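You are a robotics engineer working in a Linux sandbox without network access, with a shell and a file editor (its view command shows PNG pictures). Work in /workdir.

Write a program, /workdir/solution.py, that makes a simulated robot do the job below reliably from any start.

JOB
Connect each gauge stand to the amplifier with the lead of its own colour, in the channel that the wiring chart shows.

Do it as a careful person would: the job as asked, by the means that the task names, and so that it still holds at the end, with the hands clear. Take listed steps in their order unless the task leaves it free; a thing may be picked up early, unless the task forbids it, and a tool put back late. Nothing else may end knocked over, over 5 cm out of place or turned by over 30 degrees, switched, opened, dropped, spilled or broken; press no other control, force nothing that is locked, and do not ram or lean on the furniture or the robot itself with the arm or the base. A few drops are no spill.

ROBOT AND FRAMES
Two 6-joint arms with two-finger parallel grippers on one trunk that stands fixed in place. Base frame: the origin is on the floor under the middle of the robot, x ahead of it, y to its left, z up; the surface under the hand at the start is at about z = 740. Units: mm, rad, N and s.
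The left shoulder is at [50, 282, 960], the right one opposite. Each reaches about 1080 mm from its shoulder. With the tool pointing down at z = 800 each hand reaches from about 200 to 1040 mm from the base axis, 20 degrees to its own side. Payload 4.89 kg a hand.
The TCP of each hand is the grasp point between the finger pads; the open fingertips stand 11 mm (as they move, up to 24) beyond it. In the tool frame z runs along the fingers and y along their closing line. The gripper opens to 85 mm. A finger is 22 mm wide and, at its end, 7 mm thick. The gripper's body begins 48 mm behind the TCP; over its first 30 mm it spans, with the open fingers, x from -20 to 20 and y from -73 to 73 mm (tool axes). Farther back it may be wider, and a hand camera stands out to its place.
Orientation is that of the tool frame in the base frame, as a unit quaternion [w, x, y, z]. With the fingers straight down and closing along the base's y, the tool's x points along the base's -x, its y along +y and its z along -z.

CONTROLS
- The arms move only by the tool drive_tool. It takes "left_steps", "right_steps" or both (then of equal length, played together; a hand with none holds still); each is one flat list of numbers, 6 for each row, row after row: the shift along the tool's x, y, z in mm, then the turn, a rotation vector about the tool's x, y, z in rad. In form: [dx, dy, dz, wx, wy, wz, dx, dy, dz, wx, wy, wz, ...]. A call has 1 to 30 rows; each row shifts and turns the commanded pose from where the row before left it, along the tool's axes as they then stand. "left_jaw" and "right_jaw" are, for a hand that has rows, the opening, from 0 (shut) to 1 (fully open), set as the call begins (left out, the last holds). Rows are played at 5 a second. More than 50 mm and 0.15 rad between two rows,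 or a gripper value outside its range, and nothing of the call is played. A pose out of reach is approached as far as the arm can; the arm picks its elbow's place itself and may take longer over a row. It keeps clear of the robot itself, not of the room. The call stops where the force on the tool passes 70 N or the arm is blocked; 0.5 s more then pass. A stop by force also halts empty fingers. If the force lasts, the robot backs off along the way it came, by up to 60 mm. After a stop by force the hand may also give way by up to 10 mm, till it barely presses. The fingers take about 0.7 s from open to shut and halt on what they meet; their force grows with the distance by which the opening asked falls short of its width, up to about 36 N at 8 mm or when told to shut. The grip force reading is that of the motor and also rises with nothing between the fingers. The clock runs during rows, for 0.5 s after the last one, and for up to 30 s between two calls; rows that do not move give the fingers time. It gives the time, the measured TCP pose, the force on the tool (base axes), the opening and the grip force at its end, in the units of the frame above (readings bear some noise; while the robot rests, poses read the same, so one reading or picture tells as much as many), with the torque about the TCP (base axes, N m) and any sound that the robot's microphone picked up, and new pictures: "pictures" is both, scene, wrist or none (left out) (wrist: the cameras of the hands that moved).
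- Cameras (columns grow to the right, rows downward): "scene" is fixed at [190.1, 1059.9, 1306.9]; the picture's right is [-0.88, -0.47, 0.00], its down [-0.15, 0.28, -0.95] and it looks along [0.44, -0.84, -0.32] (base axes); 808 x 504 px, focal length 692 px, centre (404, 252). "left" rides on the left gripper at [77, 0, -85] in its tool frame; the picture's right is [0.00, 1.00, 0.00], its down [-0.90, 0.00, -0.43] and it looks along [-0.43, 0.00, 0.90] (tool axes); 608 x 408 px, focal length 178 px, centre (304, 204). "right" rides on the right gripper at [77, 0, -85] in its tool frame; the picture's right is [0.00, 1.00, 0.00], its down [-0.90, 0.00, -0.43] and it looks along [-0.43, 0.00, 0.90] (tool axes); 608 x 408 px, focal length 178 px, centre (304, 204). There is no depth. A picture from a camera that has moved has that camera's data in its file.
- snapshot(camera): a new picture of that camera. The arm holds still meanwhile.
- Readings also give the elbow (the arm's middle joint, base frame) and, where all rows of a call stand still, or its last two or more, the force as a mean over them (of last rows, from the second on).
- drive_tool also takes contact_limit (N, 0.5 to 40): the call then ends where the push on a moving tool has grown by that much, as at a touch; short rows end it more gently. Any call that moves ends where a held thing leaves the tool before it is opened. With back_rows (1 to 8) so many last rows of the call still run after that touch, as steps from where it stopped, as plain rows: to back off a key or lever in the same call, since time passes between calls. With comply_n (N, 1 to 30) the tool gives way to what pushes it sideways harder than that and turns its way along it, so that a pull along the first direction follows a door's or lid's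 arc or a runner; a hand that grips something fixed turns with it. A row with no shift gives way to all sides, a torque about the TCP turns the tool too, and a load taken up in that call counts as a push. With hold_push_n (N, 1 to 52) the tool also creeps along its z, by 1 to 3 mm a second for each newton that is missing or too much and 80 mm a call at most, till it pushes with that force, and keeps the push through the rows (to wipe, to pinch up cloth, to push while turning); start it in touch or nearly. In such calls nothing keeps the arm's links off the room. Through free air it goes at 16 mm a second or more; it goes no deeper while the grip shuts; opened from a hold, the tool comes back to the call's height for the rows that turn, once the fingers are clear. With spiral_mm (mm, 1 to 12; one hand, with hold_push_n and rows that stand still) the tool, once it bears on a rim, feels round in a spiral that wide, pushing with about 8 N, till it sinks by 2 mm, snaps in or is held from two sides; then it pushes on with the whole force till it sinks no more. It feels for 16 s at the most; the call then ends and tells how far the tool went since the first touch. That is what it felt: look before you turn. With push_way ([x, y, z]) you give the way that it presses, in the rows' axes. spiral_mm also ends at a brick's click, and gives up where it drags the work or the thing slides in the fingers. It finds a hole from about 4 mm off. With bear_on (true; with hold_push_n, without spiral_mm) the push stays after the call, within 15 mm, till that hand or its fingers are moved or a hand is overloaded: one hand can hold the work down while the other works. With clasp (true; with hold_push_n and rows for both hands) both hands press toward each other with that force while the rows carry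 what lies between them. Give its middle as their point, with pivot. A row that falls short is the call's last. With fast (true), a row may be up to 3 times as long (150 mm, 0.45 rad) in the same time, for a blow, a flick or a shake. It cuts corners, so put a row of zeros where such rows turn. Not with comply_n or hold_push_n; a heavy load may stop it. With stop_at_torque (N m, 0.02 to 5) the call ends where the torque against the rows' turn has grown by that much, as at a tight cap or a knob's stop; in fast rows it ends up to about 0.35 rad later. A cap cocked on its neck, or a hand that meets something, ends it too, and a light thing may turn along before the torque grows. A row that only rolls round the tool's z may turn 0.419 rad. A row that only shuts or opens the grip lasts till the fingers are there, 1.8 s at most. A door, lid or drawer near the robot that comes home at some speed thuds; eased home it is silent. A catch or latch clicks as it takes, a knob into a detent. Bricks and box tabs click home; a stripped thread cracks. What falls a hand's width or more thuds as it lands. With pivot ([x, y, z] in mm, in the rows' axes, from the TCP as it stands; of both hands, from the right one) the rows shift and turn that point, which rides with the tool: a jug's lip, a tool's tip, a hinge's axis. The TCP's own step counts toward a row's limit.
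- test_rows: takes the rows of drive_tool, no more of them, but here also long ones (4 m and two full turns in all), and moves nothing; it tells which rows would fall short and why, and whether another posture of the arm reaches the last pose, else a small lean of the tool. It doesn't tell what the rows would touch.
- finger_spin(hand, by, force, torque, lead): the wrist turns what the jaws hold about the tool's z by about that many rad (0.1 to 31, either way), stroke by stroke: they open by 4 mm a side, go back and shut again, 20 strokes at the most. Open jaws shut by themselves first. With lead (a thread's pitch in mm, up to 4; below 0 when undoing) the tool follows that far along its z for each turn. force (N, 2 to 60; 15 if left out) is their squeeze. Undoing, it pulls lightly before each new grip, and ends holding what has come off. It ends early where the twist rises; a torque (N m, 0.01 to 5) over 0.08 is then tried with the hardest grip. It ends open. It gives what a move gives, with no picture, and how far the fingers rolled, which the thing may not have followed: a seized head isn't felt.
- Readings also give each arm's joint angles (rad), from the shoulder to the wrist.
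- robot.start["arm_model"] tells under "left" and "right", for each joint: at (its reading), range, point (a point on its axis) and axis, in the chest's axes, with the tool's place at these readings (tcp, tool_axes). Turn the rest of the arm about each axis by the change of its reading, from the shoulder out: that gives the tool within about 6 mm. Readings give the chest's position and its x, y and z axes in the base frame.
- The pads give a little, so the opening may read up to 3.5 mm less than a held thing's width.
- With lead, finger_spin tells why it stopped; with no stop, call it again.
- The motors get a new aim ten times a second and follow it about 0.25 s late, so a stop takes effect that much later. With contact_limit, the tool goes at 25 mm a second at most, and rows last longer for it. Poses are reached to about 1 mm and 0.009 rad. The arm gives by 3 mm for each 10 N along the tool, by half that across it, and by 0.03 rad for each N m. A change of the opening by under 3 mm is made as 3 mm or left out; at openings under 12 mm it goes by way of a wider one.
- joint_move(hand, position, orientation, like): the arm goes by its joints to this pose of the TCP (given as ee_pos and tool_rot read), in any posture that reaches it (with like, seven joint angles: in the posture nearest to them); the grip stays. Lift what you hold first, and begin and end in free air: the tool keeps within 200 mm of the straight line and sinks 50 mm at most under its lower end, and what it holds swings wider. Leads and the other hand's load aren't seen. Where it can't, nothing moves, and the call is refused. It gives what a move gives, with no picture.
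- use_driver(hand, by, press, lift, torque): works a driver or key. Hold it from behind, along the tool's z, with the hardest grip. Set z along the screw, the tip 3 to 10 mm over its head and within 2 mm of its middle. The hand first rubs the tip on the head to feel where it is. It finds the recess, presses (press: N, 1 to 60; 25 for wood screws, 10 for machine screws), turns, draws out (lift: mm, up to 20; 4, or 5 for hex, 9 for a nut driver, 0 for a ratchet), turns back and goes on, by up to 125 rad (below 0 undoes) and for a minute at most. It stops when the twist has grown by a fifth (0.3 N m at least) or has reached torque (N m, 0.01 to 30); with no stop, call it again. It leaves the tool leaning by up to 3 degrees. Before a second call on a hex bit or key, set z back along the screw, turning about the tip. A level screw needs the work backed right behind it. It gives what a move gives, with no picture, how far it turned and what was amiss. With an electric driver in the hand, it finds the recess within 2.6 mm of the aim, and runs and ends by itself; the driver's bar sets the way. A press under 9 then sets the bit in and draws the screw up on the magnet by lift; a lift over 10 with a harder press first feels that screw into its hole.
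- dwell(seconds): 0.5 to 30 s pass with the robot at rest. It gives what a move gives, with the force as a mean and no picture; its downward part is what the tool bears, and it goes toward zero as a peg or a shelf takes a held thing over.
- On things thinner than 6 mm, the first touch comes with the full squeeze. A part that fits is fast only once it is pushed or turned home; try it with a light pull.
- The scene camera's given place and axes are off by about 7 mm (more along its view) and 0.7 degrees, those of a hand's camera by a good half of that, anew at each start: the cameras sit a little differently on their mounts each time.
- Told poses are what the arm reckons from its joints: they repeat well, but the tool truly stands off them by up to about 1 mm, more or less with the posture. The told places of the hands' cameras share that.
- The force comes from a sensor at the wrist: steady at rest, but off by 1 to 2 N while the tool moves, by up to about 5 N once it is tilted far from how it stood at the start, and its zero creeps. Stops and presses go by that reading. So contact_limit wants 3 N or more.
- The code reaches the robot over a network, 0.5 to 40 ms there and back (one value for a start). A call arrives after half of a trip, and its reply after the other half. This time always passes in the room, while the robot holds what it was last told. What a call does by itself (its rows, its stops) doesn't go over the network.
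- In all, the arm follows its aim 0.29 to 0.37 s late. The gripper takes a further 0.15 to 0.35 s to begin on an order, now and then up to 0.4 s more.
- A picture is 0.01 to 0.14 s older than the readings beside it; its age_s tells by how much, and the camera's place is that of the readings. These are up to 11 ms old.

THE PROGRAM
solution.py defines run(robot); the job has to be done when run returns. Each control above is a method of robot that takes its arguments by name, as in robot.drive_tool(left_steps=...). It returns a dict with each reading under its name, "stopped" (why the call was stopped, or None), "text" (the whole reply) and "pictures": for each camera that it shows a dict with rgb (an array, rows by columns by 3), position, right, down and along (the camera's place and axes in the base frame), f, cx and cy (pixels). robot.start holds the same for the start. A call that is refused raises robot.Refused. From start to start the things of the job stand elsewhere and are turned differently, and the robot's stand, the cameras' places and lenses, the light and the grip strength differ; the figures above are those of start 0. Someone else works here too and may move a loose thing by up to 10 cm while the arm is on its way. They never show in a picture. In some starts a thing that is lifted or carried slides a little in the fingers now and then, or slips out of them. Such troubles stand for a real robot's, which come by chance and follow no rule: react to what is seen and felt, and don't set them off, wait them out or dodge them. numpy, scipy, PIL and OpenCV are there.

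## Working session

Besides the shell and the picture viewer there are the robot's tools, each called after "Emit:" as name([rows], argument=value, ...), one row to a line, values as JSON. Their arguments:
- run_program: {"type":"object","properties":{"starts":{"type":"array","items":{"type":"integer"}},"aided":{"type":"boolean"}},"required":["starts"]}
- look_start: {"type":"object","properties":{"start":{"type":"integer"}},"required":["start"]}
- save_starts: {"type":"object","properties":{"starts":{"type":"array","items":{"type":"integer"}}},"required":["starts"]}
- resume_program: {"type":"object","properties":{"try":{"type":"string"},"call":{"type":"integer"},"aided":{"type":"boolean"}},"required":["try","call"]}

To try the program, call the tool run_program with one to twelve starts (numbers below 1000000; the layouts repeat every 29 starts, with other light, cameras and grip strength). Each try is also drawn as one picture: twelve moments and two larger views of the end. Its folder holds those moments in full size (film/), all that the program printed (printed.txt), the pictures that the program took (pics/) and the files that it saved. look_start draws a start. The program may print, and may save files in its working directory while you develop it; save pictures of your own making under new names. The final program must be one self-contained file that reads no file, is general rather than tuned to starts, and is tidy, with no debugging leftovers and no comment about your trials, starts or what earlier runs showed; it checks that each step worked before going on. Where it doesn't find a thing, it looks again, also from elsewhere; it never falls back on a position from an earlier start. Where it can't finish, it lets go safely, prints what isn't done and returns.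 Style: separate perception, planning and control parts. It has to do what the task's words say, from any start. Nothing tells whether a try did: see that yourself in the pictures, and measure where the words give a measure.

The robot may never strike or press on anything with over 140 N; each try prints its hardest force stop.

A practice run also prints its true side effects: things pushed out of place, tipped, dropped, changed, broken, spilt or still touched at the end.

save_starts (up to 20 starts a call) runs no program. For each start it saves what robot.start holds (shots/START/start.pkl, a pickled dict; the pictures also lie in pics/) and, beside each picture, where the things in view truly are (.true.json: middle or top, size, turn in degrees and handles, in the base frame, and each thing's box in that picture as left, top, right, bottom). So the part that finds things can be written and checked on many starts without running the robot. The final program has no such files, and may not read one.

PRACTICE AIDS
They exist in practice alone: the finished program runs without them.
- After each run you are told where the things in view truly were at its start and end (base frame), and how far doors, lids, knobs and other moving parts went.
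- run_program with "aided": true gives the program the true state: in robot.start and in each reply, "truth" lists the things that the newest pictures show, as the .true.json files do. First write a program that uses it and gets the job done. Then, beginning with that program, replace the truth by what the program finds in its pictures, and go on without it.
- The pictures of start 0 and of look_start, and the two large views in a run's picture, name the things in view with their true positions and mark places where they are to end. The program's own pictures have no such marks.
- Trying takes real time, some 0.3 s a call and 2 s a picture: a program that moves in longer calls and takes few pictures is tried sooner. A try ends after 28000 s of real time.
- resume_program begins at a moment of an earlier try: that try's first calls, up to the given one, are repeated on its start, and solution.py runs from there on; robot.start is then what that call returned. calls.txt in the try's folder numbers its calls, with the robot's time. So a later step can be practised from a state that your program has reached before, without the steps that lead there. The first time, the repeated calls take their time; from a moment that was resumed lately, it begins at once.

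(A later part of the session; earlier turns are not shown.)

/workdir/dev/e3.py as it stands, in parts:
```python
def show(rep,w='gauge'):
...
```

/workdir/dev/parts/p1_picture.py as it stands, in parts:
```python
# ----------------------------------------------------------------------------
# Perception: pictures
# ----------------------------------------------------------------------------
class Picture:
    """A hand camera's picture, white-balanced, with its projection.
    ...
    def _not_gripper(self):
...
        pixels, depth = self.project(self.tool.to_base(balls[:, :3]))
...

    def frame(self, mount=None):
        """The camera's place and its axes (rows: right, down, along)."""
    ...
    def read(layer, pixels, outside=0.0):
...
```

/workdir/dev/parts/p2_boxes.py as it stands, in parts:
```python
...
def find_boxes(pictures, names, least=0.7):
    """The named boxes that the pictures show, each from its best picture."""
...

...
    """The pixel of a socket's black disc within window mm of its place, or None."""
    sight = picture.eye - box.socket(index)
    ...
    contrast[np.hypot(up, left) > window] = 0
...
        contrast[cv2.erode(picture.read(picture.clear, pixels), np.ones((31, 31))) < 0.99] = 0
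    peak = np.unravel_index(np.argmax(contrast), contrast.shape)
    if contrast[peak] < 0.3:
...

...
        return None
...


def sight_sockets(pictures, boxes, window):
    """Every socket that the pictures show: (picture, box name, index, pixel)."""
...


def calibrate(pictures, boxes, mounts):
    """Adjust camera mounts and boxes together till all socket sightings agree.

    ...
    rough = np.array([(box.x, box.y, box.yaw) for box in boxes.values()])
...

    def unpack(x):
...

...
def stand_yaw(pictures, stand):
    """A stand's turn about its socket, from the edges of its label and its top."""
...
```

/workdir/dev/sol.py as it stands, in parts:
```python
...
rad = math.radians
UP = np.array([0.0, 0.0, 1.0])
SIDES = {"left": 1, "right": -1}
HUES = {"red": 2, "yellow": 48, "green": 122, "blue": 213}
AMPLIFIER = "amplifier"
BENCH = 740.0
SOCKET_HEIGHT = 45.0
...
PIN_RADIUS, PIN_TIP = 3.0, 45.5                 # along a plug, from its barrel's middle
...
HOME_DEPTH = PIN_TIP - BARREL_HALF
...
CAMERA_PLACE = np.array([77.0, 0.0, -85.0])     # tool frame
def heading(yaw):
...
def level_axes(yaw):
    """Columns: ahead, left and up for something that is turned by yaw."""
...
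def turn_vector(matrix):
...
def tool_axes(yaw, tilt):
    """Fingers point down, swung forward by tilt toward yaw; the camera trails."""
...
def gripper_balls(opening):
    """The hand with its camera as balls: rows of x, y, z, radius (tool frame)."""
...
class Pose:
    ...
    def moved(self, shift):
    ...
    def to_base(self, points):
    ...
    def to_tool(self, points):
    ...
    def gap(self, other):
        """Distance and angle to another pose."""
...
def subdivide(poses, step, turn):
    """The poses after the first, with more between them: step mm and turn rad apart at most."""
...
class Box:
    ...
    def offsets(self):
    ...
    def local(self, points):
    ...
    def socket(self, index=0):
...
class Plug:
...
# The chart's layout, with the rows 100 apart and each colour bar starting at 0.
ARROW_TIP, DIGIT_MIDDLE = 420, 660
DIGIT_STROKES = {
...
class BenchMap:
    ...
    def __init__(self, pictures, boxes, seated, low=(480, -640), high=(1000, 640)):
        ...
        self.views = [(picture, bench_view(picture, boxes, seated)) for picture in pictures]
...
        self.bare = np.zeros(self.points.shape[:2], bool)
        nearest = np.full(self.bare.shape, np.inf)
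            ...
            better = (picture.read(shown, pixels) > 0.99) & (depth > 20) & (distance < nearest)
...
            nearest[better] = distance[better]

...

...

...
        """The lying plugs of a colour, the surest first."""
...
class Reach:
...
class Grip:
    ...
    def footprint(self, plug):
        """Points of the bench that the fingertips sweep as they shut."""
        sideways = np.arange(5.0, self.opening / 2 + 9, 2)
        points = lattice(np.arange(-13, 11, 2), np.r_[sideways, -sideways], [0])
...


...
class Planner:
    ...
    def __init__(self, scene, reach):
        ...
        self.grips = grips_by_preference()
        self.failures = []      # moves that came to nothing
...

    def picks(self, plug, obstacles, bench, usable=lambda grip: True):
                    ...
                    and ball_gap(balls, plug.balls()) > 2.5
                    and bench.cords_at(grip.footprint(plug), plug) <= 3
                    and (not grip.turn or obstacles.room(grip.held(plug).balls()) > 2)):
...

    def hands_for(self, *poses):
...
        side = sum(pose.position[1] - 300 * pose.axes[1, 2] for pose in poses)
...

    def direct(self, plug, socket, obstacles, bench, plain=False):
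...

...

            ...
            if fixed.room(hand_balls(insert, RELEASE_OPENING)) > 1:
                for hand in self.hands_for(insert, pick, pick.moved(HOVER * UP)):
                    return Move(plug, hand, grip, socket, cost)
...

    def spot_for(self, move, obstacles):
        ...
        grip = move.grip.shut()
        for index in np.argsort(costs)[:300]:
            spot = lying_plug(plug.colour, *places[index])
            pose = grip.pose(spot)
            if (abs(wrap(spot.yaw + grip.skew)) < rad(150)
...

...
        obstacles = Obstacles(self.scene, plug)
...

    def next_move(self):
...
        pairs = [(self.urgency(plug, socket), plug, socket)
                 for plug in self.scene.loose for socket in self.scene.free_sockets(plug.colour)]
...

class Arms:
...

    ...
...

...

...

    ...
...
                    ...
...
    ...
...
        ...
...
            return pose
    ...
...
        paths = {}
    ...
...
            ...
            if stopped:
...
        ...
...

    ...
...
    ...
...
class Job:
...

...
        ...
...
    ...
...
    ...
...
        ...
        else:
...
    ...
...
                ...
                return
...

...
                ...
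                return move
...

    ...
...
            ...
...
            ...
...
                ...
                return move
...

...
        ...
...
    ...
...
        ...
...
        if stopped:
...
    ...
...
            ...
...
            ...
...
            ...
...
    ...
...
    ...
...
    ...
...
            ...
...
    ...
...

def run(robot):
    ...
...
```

```bash
cd /workdir/dev; df -h /workdir | tail -1; python3 - <<'EOF'
p='parts/p4_plugs.py'; s=open(p).read()
s=s.replace('''        self.cords = np.zeros(self.points.shape[:2], bool)
''','''        self.leads = np.full(self.points.shape[:2], -1)      # index into HUES
''')
s=s.replace('''            paint = picture.read(np.max([lead_paint(picture, name) for name in HUES], axis=0), pixels)
            pale = picture.read(picture.pale, pixels)
            self.cords[better] = paint[better] > 0.25
            self.bare[better] = (paint[better] < 0.18) & (pale[better] > 0.6)
''','''            paints = np.array([picture.read(lead_paint(picture, name), pixels[better]) for name in HUES])
            self.leads[better] = np.where(paints.max(axis=0) > 0.25, paints.argmax(axis=0), -1)
            self.bare[better] = (paints.max(axis=0) < 0.18) & (picture.read(picture.pale, pixels[better]) > 0.6)
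''')
s=s.replace('''    def plugs(self, colour, least=0.6):''','''    def cords_at(self, points, plug):
        """How many of the points lie on a lead other than this plug and its cord's first stretch."""
        leads = self.read(self.leads, points)
        aside = np.abs((points - plug.centre) @ heading(plug.yaw + math.pi / 2))
        return ((leads >= 0) & (aside > np.where(leads == list(HUES).index(plug.colour), 13, 5))).sum()

    def plugs(self, colour, least=0.62):''')
open(p,'w').write(s)

p='parts/p5_plan.py'; s=open(p).read()
s=s.replace('''sweep as they shut, beside the plug itself."""''','''sweep as they shut."""''')
s=s.replace('''        points = plug.along(self.along) + points @ level_axes(plug.yaw + self.skew).T
        return points[np.abs((points - plug.centre) @ heading(plug.yaw + math.pi / 2)) > 11.5]
''','''        return plug.along(self.along) + points @ level_axes(plug.yaw + self.skew).T
''')
s=s.replace("bench.read(bench.cords, grip.footprint(plug)).sum() <= 3","bench.cords_at(grip.footprint(plug), plug) <= 3")
s=s.replace('''        for index in np.argsort(costs)[:300]:
            spot = lying_plug(plug.colour, *places[index])
''','''        # Only hands that reach the socket count, and only spots on their side of the bench.
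        home = self.scene.entering(move.socket, HOME_DEPTH)
        takers = [(hand, Grip(tilt)) for tilt in TILTS for hand in self.hands_for(Grip(tilt).pose(home))]
        for index in np.argsort(costs)[:300]:
            spot = lying_plug(plug.colour, *places[index])
''') if False else s
s=s.replace('''    def next_move(self):
''','''    def move_for(self, plug, socket):
        obstacles = Obstacles(self.scene, plug)
        return self.direct(plug, socket, obstacles, self.scene.bench) or self.relay(plug, socket, obstacles)

    def next_move(self):
''')
open(p,'w').write(s)

p='parts/p2_boxes.py'; s=open(p).read()
s=s.replace('''    spread = np.r_[np.tile([5, 5, 5, 0.01, 0.01, 0.01], 2), np.tile([15, 15, 0.1], len(names)),
                   np.full(3 * len(pictures), 0.35)]
    centre = np.r_[np.zeros(12), rough.ravel(), np.zeros(3 * len(pictures))]
''','''    doubt = [np.repeat([5, 0.01], 3) * (0.05 if mount.any() else 1) for mount in mounts.values()]
    spread = np.r_[np.ravel(doubt), np.tile([15, 15, 0.1], len(names)), np.full(3 * len(pictures), 0.35)]
    centre = np.r_[np.ravel(list(mounts.values())), rough.ravel(), np.zeros(3 * len(pictures))]
''')
s=s.replace('''def find_socket(picture, box, index, window):
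    """The pixel of a socket's black disc within window mm of its place, or None."""''','''def find_socket(picture, box, index, window, between_fingers=False):
    """The pixel of a socket's black disc within window mm of its place, or None."""''')
s=s.replace('''    contrast[cv2.erode(picture.read(picture.clear, pixels), np.ones((31, 31))) < 0.99] = 0
''','''    if not between_fingers:
        contrast[cv2.erode(picture.read(picture.clear, pixels), np.ones((31, 31))) < 0.99] = 0
''')
s=s.replace('''def sight_sockets(''','''def socket_offset(picture, box, index):
    """How far left of and above its supposed place a socket shows between the fingers, or None."""
    pixel = find_socket(picture, box, index, 5, between_fingers=True)
    if pixel is None:
        return None
    eye, ray = box.local(picture.eye), picture.ray(pixel) @ level_axes(box.yaw)
    return (eye - ray * eye[0] / ray[0])[1:] - [box.offsets[index], SOCKET_HEIGHT]


def sight_sockets(''')
open(p,'w').write(s)
p='parts/p3_chart.py'; s=open(p).read()
s=s.replace("420, 645","420, 660")
open(p,'w').write(s)
p='parts/p1_picture.py'; s=open(p).read()
s=s.replace("balls = gripper_balls(self.opening)","balls = gripper_balls(round(self.opening))")
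open(p,'w').write(s)
EOF
cat > parts/p6_control.py <<'EOF'
# ----------------------------------------------------------------------------
# Control: the arms
# ----------------------------------------------------------------------------

FULL_OPENING = 85.0
ROWS_PER_CALL = 30


class Trouble(Exception):
    """A step did not work out."""


class Arms:
    """Drives the hands along poses and keeps track of where each is aimed."""

    def __init__(self, robot):
        self.robot = robot
        self.readings = dict(robot.start)
        self.aims = {hand: self.pose(hand) for hand in SIDES}
        self.mounts = {hand: np.zeros(6) for hand in SIDES}
        self.snapped = False

    def pose(self, hand):
        w, x, y, z = self.readings[f"{hand}_tool_rot"]
        return Pose(np.array(self.readings[f"{hand}_ee_pos"], float), Rotation.from_quat([x, y, z, w]).as_matrix())

    def force(self, hand):
        return np.array(self.readings[f"{hand}_force"], float)

    def opening(self, hand):
        return self.readings[f"{hand}_grip_width"]

    def look(self, hand):
        data = self.robot.snapshot(camera=hand)["pictures"][hand]
        return Picture(data, hand, self.pose(hand), self.opening(hand), self.mounts[hand])

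    def play(self, paths, opening=None, **options):
        """One call, with a row for each pose of each hand's path; gives why it stopped early."""
        for hand, path in paths.items():
            rows = [np.r_[before.to_tool(pose.position), turn_vector(before.axes.T @ pose.axes)]
                    for before, pose in zip([self.aims[hand], *path], path)]
            options[f"{hand}_steps"] = np.round(rows, 6).ravel().tolist()
            if opening is not None:
                options[f"{hand}_jaw"] = opening / FULL_OPENING
        reply = self.robot.drive_tool(**options)
        self.readings.update(reply)
        self.snapped |= "snap" in str(reply.get("heard"))
        for hand, path in paths.items():
            self.aims[hand] = self._aim_after(hand, path, reply["stopped"])
        return reply["stopped"]

    def _aim_after(self, hand, path, stopped):
        if not stopped:
            return path[-1]
        pose = self.pose(hand)
        if "row's line" not in stopped:
            return pose
        return min(subdivide([self.aims[hand], *path], 0.4, 0.01),
                   key=lambda aim: np.dot(pose.gap(aim), (1, 100)))

    def follow(self, routes, step=40.0, opening=None, **options):
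        """Drive hands together through their poses, pausing at each; gives why they stopped early."""
        paths = {}
        for hand, poses in routes.items():
            legs = zip([self.aims[hand], *poses], poses)
            paths[hand] = [pose for leg in legs for pose in subdivide(leg, step, 0.13) + [leg[1]]]
        count = max(map(len, paths.values()))
        for first in range(0, count, ROWS_PER_CALL):
            rows = range(first, min(first + ROWS_PER_CALL, count))
            part = {hand: [path[min(row, len(path) - 1)] for row in rows] for hand, path in paths.items()}
            stopped = self.play(part, opening, **options)
            if stopped:
                return stopped
        return None

    def travel(self, routes, **options):
        """Follow routes through free air, and make sure that the hands arrive."""
        for _ in range(3):
            stopped = self.follow(routes, **options)
            if stopped:
                raise Trouble(f"the way was blocked ({stopped})")
            gaps = {hand: self.pose(hand).gap(poses[-1]) for hand, poses in routes.items()}
            routes = {hand: routes[hand][-1:] for hand, (distance, angle) in gaps.items()
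                      if distance > 1.6 or angle > 0.016}
            if not routes:
                return
            self.aims.update({hand: self.pose(hand) for hand in routes})
        if any(gaps[hand][0] > 6 for hand in routes):
            raise Trouble("a hand did not reach its place")

    def set_opening(self, hand, opening):
        self.play({hand: [self.aims[hand]]}, opening)

    def shift(self, hand, shift, step=40.0, **options):
        return self.follow({hand: [self.aims[hand].moved(shift)]}, step, **options)

    def centre(self, hand, point, goal):
        """Bring a point of the tool frame onto a goal, as closely as the joints allow."""
        for _ in range(3):
            miss = goal - self.pose(hand).to_base(point)
            if np.linalg.norm(miss) < 0.7:
                return
            self.shift(hand, miss * (1 if np.linalg.norm(miss) > 2 else 0.7))

    def feel_round(self, hand, way):
        """Press along a way and search in a spiral for a hole."""
        aim = self.aims[hand]
        self.play({hand: [aim] * 5}, hold_push_n=9, spiral_mm=7, push_way=(way @ aim.axes).tolist())
        self.aims[hand] = self.pose(hand)


EOF
cat > parts/p7_job.py <<'EOF'
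# ----------------------------------------------------------------------------
# The job
# ----------------------------------------------------------------------------

# Views are given for the left hand, and mirrored for the right one.
# First looks: TCP x, y, z, yaw and tilt (degrees).
FIRST_VIEWS = ((640, 200, 990, 0, 40), (600, 330, 1000, 10, 35), (600, 130, 1020, -10, 30))
# Socket looks: the spot looked at (left of the amplifier), yaw, distance, elevation, tilt.
SOCKET_VIEWS = ((260, 0, 230, 25, 48), (290, 35, 300, 45, 25), (130, -10, 300, 60, 5), (80, -50, 270, 30, 42))
# Chart and bench looks: TCP ahead of the front faces, left of the amplifier, z, yaw, tilt.
CHART_VIEWS = ((-40, 140, 1060, -15, 78), (60, 130, 1090, -25, 82), (-100, 170, 1050, -20, 75))
BENCH_VIEWS = ((-60, 170, 985, 0, -10), (-110, 300, 970, 0, -10), (-30, 110, 1000, 0, -18))
PARKING = (500, 450, 1000, 0, 0)

CARRY_LIMIT = 9.0
PUSH_LIMIT = 48.0
ARM_STIFFNESS = 3.0     # N for each mm
MOST_MOVES = 40


def mirrored(hand, x, y, z, yaw, tilt, origin=(0.0, 0.0)):
    side = SIDES[hand]
    return Pose(np.array([origin[0] + x, origin[1] + side * y, z]), tool_axes(rad(side * yaw), rad(tilt)))


def viewpoint(target, yaw, distance, elevation, tilt):
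    """The hand's pose that has its camera at this distance and bearing from a target."""
    axes = tool_axes(yaw, tilt)
    eye = target - distance * (math.cos(elevation) * heading(yaw) - math.sin(elevation) * UP)
    return Pose(eye - axes @ CAMERA_PLACE, axes)


def holding(held, plug):
    """The hand's pose that puts a held plug (tool frame), pin ahead, at a level plug's place."""
    axes = tool_axes(plug.yaw, math.atan2(held.axis[2], -held.axis[0]))
    return Pose(plug.centre - axes @ held.centre, axes)


class Job:
    """Looks, chooses a move, makes it and checks it, till every socket has its plug."""

    def __init__(self, robot):
        self.arms, self.scene = Arms(robot), Scene()
        start = robot.start
        self.planner = Planner(self.scene, {
            hand: Reach(start["arm_model"][hand], start["chest position"], start["chest axes"]) for hand in SIDES})
        self.surveyed = False

    # Looking

    def go(self, goals, opening=FULL_OPENING, plug=None):
        """Bring empty hands to poses, round whatever is known to be in the way."""
        routes = {hand: [goal] for hand, goal in goals.items()}
        if self.scene.boxes:
            obstacles = Obstacles(self.scene, plug)
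            routes = {hand: obstacles.route(self.arms.aims[hand], goal, round(opening)) for hand, goal in goals.items()}
        self.arms.travel(routes, opening=opening)

    def look_from(self, pose_of):
        self.go({hand: pose_of(hand) for hand in SIDES})
        return [self.arms.look(hand) for hand in SIDES]

    @property
    def origin(self):
        """The foremost front face's x and the amplifier's y."""
        return min(box.x for box in self.scene.boxes.values()), self.scene.boxes[AMPLIFIER].y

    def survey(self):
        """Find the stands and the amplifier, and settle the cameras' mounts on their sockets."""
        names, boxes, pictures = [AMPLIFIER, *HUES], {}, []
        for view in FIRST_VIEWS:
            pictures += self.look_from(lambda hand: mirrored(hand, *view))
            boxes.update(find_boxes(pictures[-2:], [name for name in names if name not in boxes]))
            if len(boxes) == len(names):
                break
        else:
            raise Trouble("not found: " + ", ".join(name for name in names if name not in boxes))
        self.scene.boxes = boxes
        x, y = self.origin
        for left, yaw, distance, elevation, tilt in SOCKET_VIEWS:
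            pictures += self.look_from(lambda hand: viewpoint(
                np.array([x, y + SIDES[hand] * left, BENCH + SOCKET_HEIGHT]),
                rad(SIDES[hand] * yaw), distance, rad(elevation), rad(tilt)))
        calibrate(pictures, boxes, self.arms.mounts)
        for colour in HUES:
            boxes[colour].yaw = stand_yaw(pictures, boxes[colour])
        self.surveyed = True

    def read_wiring(self):
        readings = []
        for view in CHART_VIEWS:
            readings += filter(None, map(read_chart, self.look_from(lambda hand: mirrored(hand, *view, self.origin))))
            wiring = wiring_from(readings)
            if wiring:
                for colour, channel in wiring.items():
                    self.scene.wanted[colour, 0] = self.scene.wanted[AMPLIFIER, channel] = colour
                return
        raise Trouble("the wiring chart could not be read")

    def choose_move(self):
        """Look over the bench, from more places if need be, and choose what to do next."""
        scene, pictures = self.scene, []
        for view in BENCH_VIEWS:
            pictures += self.look_from(lambda hand: mirrored(hand, *view, self.origin))
            scene.bench = BenchMap(pictures, scene.boxes, scene.seated())
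            scene.loose = [plug for colour in HUES if scene.free_sockets(colour)
                           for plug in scene.bench.plugs(colour)[:len(scene.free_sockets(colour))]]
            move = self.planner.next_move()
            if move is not None:
                return move
        raise Trouble("no plug that can be taken was found")

    # Handling a plug

    def approach(self, move):
        """Hover over the plug and look closely; gives the move as it stands after that look."""
        scene = self.scene
        for _ in range(3):
            idle = next(hand for hand in SIDES if hand != move.hand)
            self.go({idle: mirrored(idle, *PARKING)})
            self.go({move.hand: move.grip.pose(move.plug).moved(HOVER * UP)}, move.grip.opening, move.plug)
            picture = self.arms.look(move.hand)
            scene.bench = BenchMap([view for view, _ in scene.bench.views] + [picture], scene.boxes, scene.seated())
            pattern = plug_pattern(picture, move.plug.colour, scene.bench.views[-1][1])
            plug = fit_lying_plug(picture, move.plug.colour, pattern, move.plug.centre, 6)
            if plug.score < 0.55 or np.linalg.norm(plug.centre - move.plug.centre) > 12:
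                raise Trouble(f"the {plug.colour} plug is not where it was")
            scene.loose = [plug if other is move.plug else other for other in scene.loose]
            again = self.planner.move_for(plug, move.socket, move.hand)
            if again is None:
                raise Trouble(f"no room to take the {plug.colour} plug")
            distance, angle = again.grip.pose(plug).gap(move.grip.pose(move.plug))
            same, move = again.hand == move.hand and distance < 25 and angle < 0.7, again
            if same:
                return move
        raise Trouble("no grip was settled on")

    def pick(self, move):
        """Take the plug and lift it; gives the plug in the tool frame."""
        arms, hand, grip = self.arms, move.hand, move.grip
        pose = grip.pose(move.plug)
        self.go({hand: pose.moved(HOVER * UP)}, grip.opening, move.plug)
        arms.travel({hand: [pose.moved(19 * UP)]}, step=20)
        arms.follow({hand: [pose]}, step=3, contact_limit=5)
        if arms.pose(hand).position[2] > pose.position[2] + 2:
            raise Trouble("something lies under the fingers")
        arms.set_opening(hand, 0)
        if not -3.5 < arms.opening(hand) - grip.thickness < 1.5:
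            raise Trouble(f"the fingers shut to {arms.opening(hand):.1f} mm, not on the plug alone")
        held = grip.held(move.plug).in_tool(arms.pose(hand))
        held.centre[1] = held.axis[1] = 0
        held.axis /= np.linalg.norm(held.axis)
        self.carry(move, [arms.aims[hand].moved(HOVER * UP)])
        return held

    def carry(self, move, poses):
        stopped = self.arms.follow({move.hand: poses}, step=30, contact_limit=CARRY_LIMIT)
        if self.arms.opening(move.hand) < move.grip.thickness / 2:
            raise Trouble(f"the {move.plug.colour} plug slipped out")
        if stopped:
            raise Trouble(f"the {move.plug.colour} lead caught on something")
        self.arms.travel({move.hand: poses[-1:]}) if self.arms.pose(move.hand).gap(poses[-1])[0] > 1.6 else None

    def carry_to(self, move, held, goal, rise):
        """Carry the plug to a pose, coming down on it from above."""
        obstacles, start = Obstacles(self.scene, move.plug), self.arms.aims[move.hand]
        self.carry(move, obstacles.route(start, goal.moved(rise * UP), round(move.grip.thickness), held) + [goal])

    def lay_down(self, move, held, spot):
        arms, pose = self.arms, move.grip.shut().pose(spot)
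        self.carry_to(move, held, pose.moved(12 * UP), HOVER - 12)
        arms.follow({move.hand: [pose]}, step=3, contact_limit=4)
        self.release(move.hand)

    def release(self, hand):
        self.arms.set_opening(hand, max(RELEASE_OPENING, self.arms.opening(hand)))
        self.arms.shift(hand, HOVER * UP, step=15)

    def line_up(self, move, held):
        """Hold the pin before the socket and check both in a picture; gives the plug as it is held."""
        arms, scene, hand = self.arms, self.scene, move.hand
        box, index = scene.boxes[move.socket[0]], move.socket[1]
        self.carry_to(move, held, holding(held, scene.entering(move.socket, -22)).moved(-5 * UP), 35)
        picture = arms.look(hand)
        slide, sharpness = slide_along(picture, held.in_base(picture.tool), 12)
        offset = socket_offset(picture, box, index)
        if offset is None:
            self.surveyed = False
            raise Trouble(f"no socket where that of the {box.name} box should be")
        box.x, box.y, _ = box.place([0, offset[0], 0])
        if sharpness < 0.2 or abs(slide) > 7:
            raise Trouble(f"the {held.colour} plug has slid in the fingers")
        return replace(held, centre=held.along(slide))

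    def insert(self, move, held):
        """Put the pin in the socket's mouth and push the plug home."""
        arms, scene, hand = self.arms, self.scene, move.hand
        box, tip = scene.boxes[move.socket[0]], held.along(PIN_TIP)
        way = heading(box.yaw)

        def depth():
            return box.local(arms.pose(hand).to_base(tip))[0]

        entry = scene.entering(move.socket, -6)
        arms.travel({hand: [holding(held, entry).moved(UP)]}, step=8)
        arms.centre(hand, tip, entry.along(PIN_TIP) + UP)
        rest, arms.snapped = arms.force(hand) @ way, False
        arms.shift(hand, 15 * way, step=2, contact_limit=6)
        if depth() < 5:
            arms.feel_round(hand, way)
            if depth() < 5:
                raise Trouble(f"the {held.colour} pin did not find its socket")
            inside = replace(entry, centre=arms.pose(hand).to_base(tip) - PIN_TIP * way)
            arms.follow({hand: [holding(held, inside)]})
        push = 0.0
        while not arms.snapped and push < PUSH_LIMIT and depth() < HOME_DEPTH + 5:
            arms.shift(hand, np.clip(0.7 * (HOME_DEPTH - depth()), 1.5, 8) * way, step=2.5)
            push = rest - arms.force(hand) @ way
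        arms.shift(hand, -push / ARM_STIFFNESS * way)
        if not arms.snapped:
            self.surveyed = False
            raise Trouble(f"the {held.colour} plug did not snap home")
        self.release(hand)
        scene.done.add(move.socket)

    def make(self, move):
        held = self.pick(move)
        try:
            if move.spot is None:
                self.insert(move, self.line_up(move, held))
            else:
                self.lay_down(move, held, move.spot)
        except Trouble:
            self.put_aside(move, held)
            raise

    def put_aside(self, move, held):
        """After a failure, lay a plug that is still held back on the bench."""
        arms, hand = self.arms, move.hand
        if arms.opening(hand) < move.grip.thickness / 2:
            return
        now = held.in_base(arms.pose(hand))
        arms.aims[hand] = arms.pose(hand)
        arms.shift(hand, -40 * now.axis, step=5)
        arms.shift(hand, 25 * UP)
        spot = self.planner.spot_for(replace(move, plug=now), Obstacles(self.scene, move.plug))
        self.lay_down(move, held, spot or move.plug)

    def free_hands(self):
        """Open the fingers of a hand that is down by the work, and raise it."""
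        for hand in SIDES:
            if self.arms.pose(hand).position[2] < BENCH + 75:
                self.release(hand)

    # The whole

    def missing(self):
        return [socket for socket in self.scene.wanted if socket not in self.scene.done]

    def step(self):
        if not self.surveyed:
            self.survey()
        if not self.scene.wanted:
            self.read_wiring()
        move = self.choose_move()
        try:
            move = self.approach(move)
            self.make(move)
        except Trouble:
            self.planner.failures.append(move)
            raise

    def work(self):
        troubles = 0
        for _ in range(MOST_MOVES):
            try:
                self.step()
                troubles = 0
            except Trouble as trouble:
                print(f"Trying again: {trouble}.")
                troubles += 1
                self.free_hands()
            if troubles >= 6 or (self.scene.wanted and not self.missing()):
                break
        self.go({hand: mirrored(hand, *PARKING) for hand in SIDES})

    def report(self):
        if not self.scene.wanted:
            print("Not done: no lead is connected.")
        for name, index in self.missing():
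            place = f"channel {index + 1}" if name == AMPLIFIER else f"the {name} stand"
            print(f"Not done: the {self.scene.wanted[name, index]} lead is not in {place}.")
        if self.scene.wanted and not self.missing():
            print("All four stands are connected.")


def run(robot):
    job = Job(robot)
    try:
        job.work()
    except (Trouble, robot.Refused) as trouble:
        print(f"Stopped: {trouble}.")
    job.report()
EOF
python3 - <<'EOF'
p='/workdir/dev/parts/p5_plan.py'; s=open(p).read()
s=s.replace('''    def hands_for(self, *poses):
        """The hands that reach all these poses, the nearer one first."""
        side = sum(pose.position[1] - 300 * pose.axes[1, 2] for pose in poses)
        return [hand for hand in sorted(SIDES, key=lambda hand: -SIDES[hand] * side)
                if all(self.reach[hand].covers(pose) for pose in poses)]
''','''    def hands_for(self, *poses):
        """The hands that reach all these poses: first the one at work, else the nearer one."""
        side = sum(pose.position[1] - 300 * pose.axes[1, 2] for pose in poses)
        return (hand for hand in sorted(SIDES, key=lambda hand: (hand != self.at_work, -SIDES[hand] * side))
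                if all(self.reach[hand].covers(pose) for pose in poses))
''')
s=s.replace('''        self.failures = []      # moves that came to nothing
''','''        self.failures = []      # moves that came to nothing
        self.at_work = None     # the hand that is already over the plug
''')
s=s.replace('''    def move_for(self, plug, socket):
        obstacles''','''    def move_for(self, plug, socket, hand):
        """The best move for one plug, with this hand if it will do."""
        self.at_work = hand
        obstacles''')
s=s.replace('''    def next_move(self):
''','''    def next_move(self):
        self.at_work = None
''')
s=s.replace("self.hands_for(pick.moved(HOVER * UP), pick, insert)","self.hands_for(insert, pick, pick.moved(HOVER * UP))")
open(p,'w').write(s)
EOF
cat > debug.py <<'EOF'


# ---- development logging ----
import pickle, sys, time, traceback
_F=open('notes.txt','w'); _LOG=[]; _T0=time.time(); _J=[]; _TRUTH={}
def _n(*a): print(*a,file=_F,flush=True)
def _r(v,k=1): return np.round(np.asarray(v,float),k).tolist()
def _pl(p): return '%s(%.0f,%.0f,%.0f|%.2f)'%(p.colour[0],*p.centre[:2],np.degrees(p.yaw),p.score)
def _mv(m): return 'None' if m is None else '%s->%s %s t%.0f s%.0f a%.0f o%d c%.0f%s'%(_pl(m.plug),m.socket[0][0]+str(m.socket[1]+1),m.hand[0].upper(),np.degrees(m.grip.tilt),np.degrees(m.grip.skew),m.grip.along,m.grip.opening,m.cost,'' if m.spot is None else ' RELAY'+_pl(m.spot))
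def _who():
    f=sys._getframe(2); out=[]
    while f:
        if isinstance(f.f_locals.get('self'),Job) and f.f_code.co_name not in ('step','work','make','<lambda>'): out.append(f.f_code.co_name)
        f=f.f_back
    return '/'.join(out[::-1])
_play=Arms.play; _calls=[0]
def _p(self,paths,opening=None,**o):
    self.readings.pop('heard',None); s=_play(self,paths,opening,**o); _calls[0]+=1; R=self.readings
    _n('   #%d t%.1f rt%.0f %s'%(_calls[0],R['time'],time.time()-_T0,_who()),*['%s%s F%s w%.1f e%.1f/%.3f'%(h[0].upper(),_r(R[h+'_ee_pos']),_r(R[h+'_force']),R[h+'_grip_width'],*self.pose(h).gap(self.aims[h])) for h in paths],R.get('heard') or '',(s or '')[:150])
    return s
Arms.play=_p
def _look(self,hand):
    rep=self.robot.snapshot(camera=hand); data=rep['pictures'][hand]; _calls[0]+=1
    sc=_J[0].scene
    _LOG.append(dict(call=_calls[0],who=_who(),hand=hand,tool=(self.pose(hand).position,self.pose(hand).axes),opening=self.opening(hand),mount=self.mounts[hand].copy(),
        data=dict(data,rgb=cv2.imencode('.png',np.asarray(data['rgb']))[1]),truth=rep.get('truth'),boxes={n:(b.x,b.y,b.yaw) for n,b in sc.boxes.items()},done=set(sc.done),wanted=dict(sc.wanted)))
    _n('   #%d pic%d %s %s'%(_calls[0],len(_LOG)-1,hand,_who()))
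    return Picture(data,hand,self.pose(hand),self.opening(hand),self.mounts[hand])
Arms.look=_look
def _wrap(owner,name,show):
    f=getattr(owner,name) if owner else globals()[name]
    def g(*a,**k):
        t=time.process_time(); r=f(*a,**k); _n(name,'[%.1fs]'%(time.process_time()-t),show(r,*a)); return r
    setattr(owner,name,g) if owner else globals().__setitem__(name,g)
_wrap(Planner,'next_move',lambda r,s:_mv(r)+'   of '+' '.join(map(_pl,s.scene.loose)))
_wrap(Planner,'move_for',lambda r,*a:_mv(r))
_wrap(None,'slide_along',lambda r,p,pl,*a:(pl.colour,_r(r,2)))
_wrap(None,'socket_offset',lambda r,*a:r if r is None else _r(r))
_wrap(None,'wiring_from',lambda r,x:(r,len(x)))
_wrap(None,'calibrate',lambda r,p,b,m:({n[0]:sum(s[1]==n for s in r) for n in b},[_r(v[:3]) for v in m.values()]))
_wrap(Job,'survey',lambda r,j:{n[0]:_r([b.x,b.y,np.degrees(b.yaw)]) for n,b in j.scene.boxes.items()})
_ti=Trouble.__init__
def _tr(self,*a): _ti(self,*a); _n('TROUBLE',*a)
Trouble.__init__=_tr
_ji=Job.__init__
def _j(self,robot): _ji(self,robot); _J.append(self)
Job.__init__=_j
_run=run
def run(robot):
    try: _run(robot)
    except Exception: _n(traceback.format_exc()); raise
    finally: pickle.dump(_LOG,open('log.pkl','wb'))
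EOF
cat > build.sh <<'EOF'
#!/bin/bash
cd /workdir/dev; cat parts/p*.py > sol.py
[ "$1" = dbg ] && cat sol.py debug.py > ../solution.py
[ "$1" = final ] && cp sol.py ../solution.py
python3 -c "import sol"
EOF
./build.sh dbg; python3 t2.py | cut -c1-200
```

```text
/dev/vda        252G  1.8G   80G   3% /
../runs/008_start13 a(-7.3 7.0 -0.5) r(0.2 -1.5 -0.5) y(-5.1 -5.3 0.4) g(-3.5 -3.6 -1.0) b(-0.7 1.8 -0.7)
   {'red': 1, 'yellow': 0, 'green': 2, 'blue': 3} [0.66 0.95 0.77 0.65] [0.73 0.73 0.81 0.89] [0.95 0.81 0.82 0.75] [0.72 0.8  0.95 0.7 ]
   {'red': 1, 'yellow': 0, 'green': 2, 'blue': 3} [0.66 0.96 0.78 0.67] [0.77 0.71 0.8  0.88] [0.95 0.79 0.81 0.76] [0.71 0.79 0.93 0.71]
../runs/008_start16 a(3.9 -3.1 -0.2) r(0.3 5.0 0.3) y(-4.5 -5.5 1.5) g(-4.0 1.1 0.3) b(0.3 2.2 -0.6)
none
   {'red': 1, 'yellow': 0, 'green': 2, 'blue': 3} [0.6  0.92 0.73 0.63] [0.73 0.68 0.75 0.84] [0.93 0.77 0.79 0.73] [0.69 0.76 0.91 0.68]
../runs/008_start2 a(-1.4 4.1 -0.5) r(-3.8 1.0 0.7) y(-0.4 2.2 1.4) g(0.4 3.5 2.8) b(-3.3 -0.1 0.6)
none
   {'red': 1, 'yellow': 0, 'green': 2, 'blue': 3} [0.62 0.94 0.74 0.65] [0.75 0.71 0.79 0.84] [0.94 0.77 0.79 0.74] [0.69 0.77 0.93 0.69]
../runs/008_start22 a(1.1 3.2 1.0) r(-1.5 -2.8 -1.3) y(-4.2 -2.9 0.8) g(-3.3 -1.9 0.4) b(0.1 1.9 -1.0)
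none
   {'red': 1, 'yellow': 0, 'green': 2, 'blue': 3} [0.63 0.95 0.76 0.64] [0.73 0.7  0.78 0.86] [0.94 0.78 0.8  0.75] [0.7  0.77 0.93 0.7 ]
../runs/008_start30 a(1.8 -2.7 0.8) r(3.3 0.8 -1.9) y(-0.9 -1.0 0.2) g(0.4 3.3 1.2) b(3.1 -0.4 0.4)
none
   {'red': 1, 'yellow': 0, 'green': 2, 'blue': 3} [0.64 0.96 0.76 0.65] [0.78 0.7  0.78 0.88] [0.95 0.78 0.8  0.74] [0.71 0.78 0.92 0.7 ]
../runs/008_start8 a(3.8 -0.8 -1.5) r(8.1 0.5 0.5) y(3.8 -2.9 0.2) g(5.6 -3.0 1.5) b(9.7 2.1 0.5)
   {'red': 1, 'yellow': 0, 'green': 2, 'blue': 3} [0.73 0.97 0.81 0.69] [0.8  0.73 0.83 0.92] [0.96 0.82 0.83 0.79] [0.73 0.82 0.94 0.73]
   {'red': 1, 'yellow': 0, 'green': 2, 'blue': 3} [0.62 0.95 0.76 0.65] [0.76 0.71 0.78 0.87] [0.96 0.8  0.82 0.76] [0.7  0.78 0.93 0.7 ]
```

Emit:
run_program(starts=[0,16], aided=true)

```text
start 0: the program ran to its end; ended at 373 s after 225 calls; force stops 0; side effects: none; picture: runs/010_start0/film.png
truly, at the start (base frame, mm): red lead middle [670.0, -226.0, 743.0]; red plug middle [657.0, -70.0, 747.0], turned 3.0 degrees; red plug middle [699.0, -72.0, 747.0], turned 3.0 degrees; blue lead middle [808.0, 224.0, 743.0]; blue plug middle [760.0, 82.0, 747.0], turned -19.0 degrees; blue plug middle [798.0, 67.0, 747.0], turned 157.0 degrees; yellow lead middle [706.0, 235.0, 743.0]; yellow plug middle [660.0, 86.0, 747.0], turned 164.0 degrees; yellow plug middle [702.0, 80.0, 747.0], turned -5.0 degrees; green lead middle [751.0, -245.0, 743.0]; green plug middle [735.0, -90.0, 747.0], turned 5.0 degrees; green plug middle [777.0, -92.0, 747.0], turned 175.0 degrees; gauge stand middle [925.0, -141.0, 834.0], turned -109.0 degrees; gauge stand middle [961.0, -271.0, 834.0], turned -101.0 degrees; gauge stand middle [889.0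, 234.0, 834.0], turned -94.0 degrees; gauge stand middle [907.0, 361.0, 834.0], turned -93.0 degrees
truly, at the end (base frame, mm): red lead middle [660.0, -224.0, 743.0]; red plug middle [657.0, -70.0, 747.0], turned 169.0 degrees; red plug middle [699.0, -72.0, 747.0], turned 175.0 degrees; blue lead middle [725.0, 145.0, 773.0]; blue plug middle [809.0, -7.0, 785.0], turned -105.0 degrees; blue plug middle [825.0, 237.0, 785.0], turned -91.0 degrees; yellow lead middle [707.0, 235.0, 743.0]; yellow plug middle [660.0, 86.0, 747.0], turned 165.0 degrees; yellow plug middle [702.0, 80.0, 747.0], turned 164.0 degrees; green lead middle [743.0, -110.0, 766.0]; green plug middle [833.0, 38.0, 785.0], turned 67.0 degrees; green plug middle [899.0, -260.0, 785.0], turned 79.0 degrees
Trying again: the green plug did not snap home.
Trying again: the blue plug slipped out.
Trying again: the blue plug is not where it was.
Trying again: the blue plug is not where it was.
Trying again: the blue plug is not where it was.
Trying again: the blue plug is not where it was.
Trying again: the blue plug is not where it was.
Not done: the red lead is not in the red stand.
Not done: the red lead is not in channel 2.
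Not done: the yellow lead is not in the yellow stand.
Not done: the yellow lead is not in channel 1.
Not done: the blue lead is not in channel 4.

start 16: the program ran to its end; ended at 528 s after 310 calls; force stops 0; side effects: none; picture: runs/010_start16/film.png
truly, at the start (base frame, mm): red lead middle [729.0, -155.0, 743.0]; red plug middle [725.0, 1.0, 747.0], turned -1.0 degrees; red plug middle [767.0, -3.0, 747.0], turned 0.0 degrees; blue lead middle [809.0, 285.0, 743.0]; blue plug middle [799.0, 130.0, 747.0], turned 10.0 degrees; blue plug middle [841.0, 133.0, 747.0], turned -178.0 degrees; yellow lead middle [706.0, 318.0, 743.0]; yellow plug middle [705.0, 162.0, 747.0], turned -179.0 degrees; yellow plug middle [747.0, 168.0, 747.0], turned 12.0 degrees; green lead middle [813.0, -201.0, 743.0]; green plug middle [804.0, -46.0, 747.0], turned 2.0 degrees; green plug middle [846.0, -49.0, 747.0], turned 173.0 degrees; gauge stand middle [929.0, 224.0, 834.0], turned -79.0 degrees; gauge stand middle [964.0, 349.0, 834.0], turned -99.0 degrees; gauge amplifier middle [932.0, 48.0, 776.0], turned -89.0 degrees
truly, at the end (base frame, mm): red lead middle [696.0, -145.0, 743.0]; red plug middle [717.0, 6.0, 747.0], turned -9.0 degrees; red plug middle [731.0, 7.0, 747.0], turned 1.0 degrees; blue lead middle [710.0, 103.0, 769.0]; blue plug middle [867.0, 212.0, 785.0], turned -79.0 degrees; blue plug middle [823.0, -28.0, 785.0], turned -96.0 degrees; yellow lead middle [675.0, 160.0, 645.0]; yellow plug middle [646.0, 160.0, 391.0], turned -144.0 degrees; yellow plug middle [846.0, 120.0, 785.0], turned -148.0 degrees; green lead middle [749.0, -115.0, 762.0]; green plug middle [835.0, 21.0, 785.0], turned -58.0 degrees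; green plug middle [919.0, -233.0, 785.0], turned 75.0 degrees
Trying again: the blue plug did not snap home.
Trying again: the fingers shut to 20.0 mm, not on the plug alone.
Trying again: the fingers shut to 20.4 mm, not on the plug alone.
Trying again: the blue lead caught on something.
Trying again: the blue plug is not where it was.
Trying again: the blue plug is not where it was.
Trying again: the blue plug is not where it was.
Trying again: the blue plug is not where it was.
Trying again: the blue plug is not where it was.
Not done: the red lead is not in the red stand.
Not done: the red lead is not in channel 2.
Not done: the yellow lead is not in the yellow stand.
Not done: the blue lead is not in channel 4.
```

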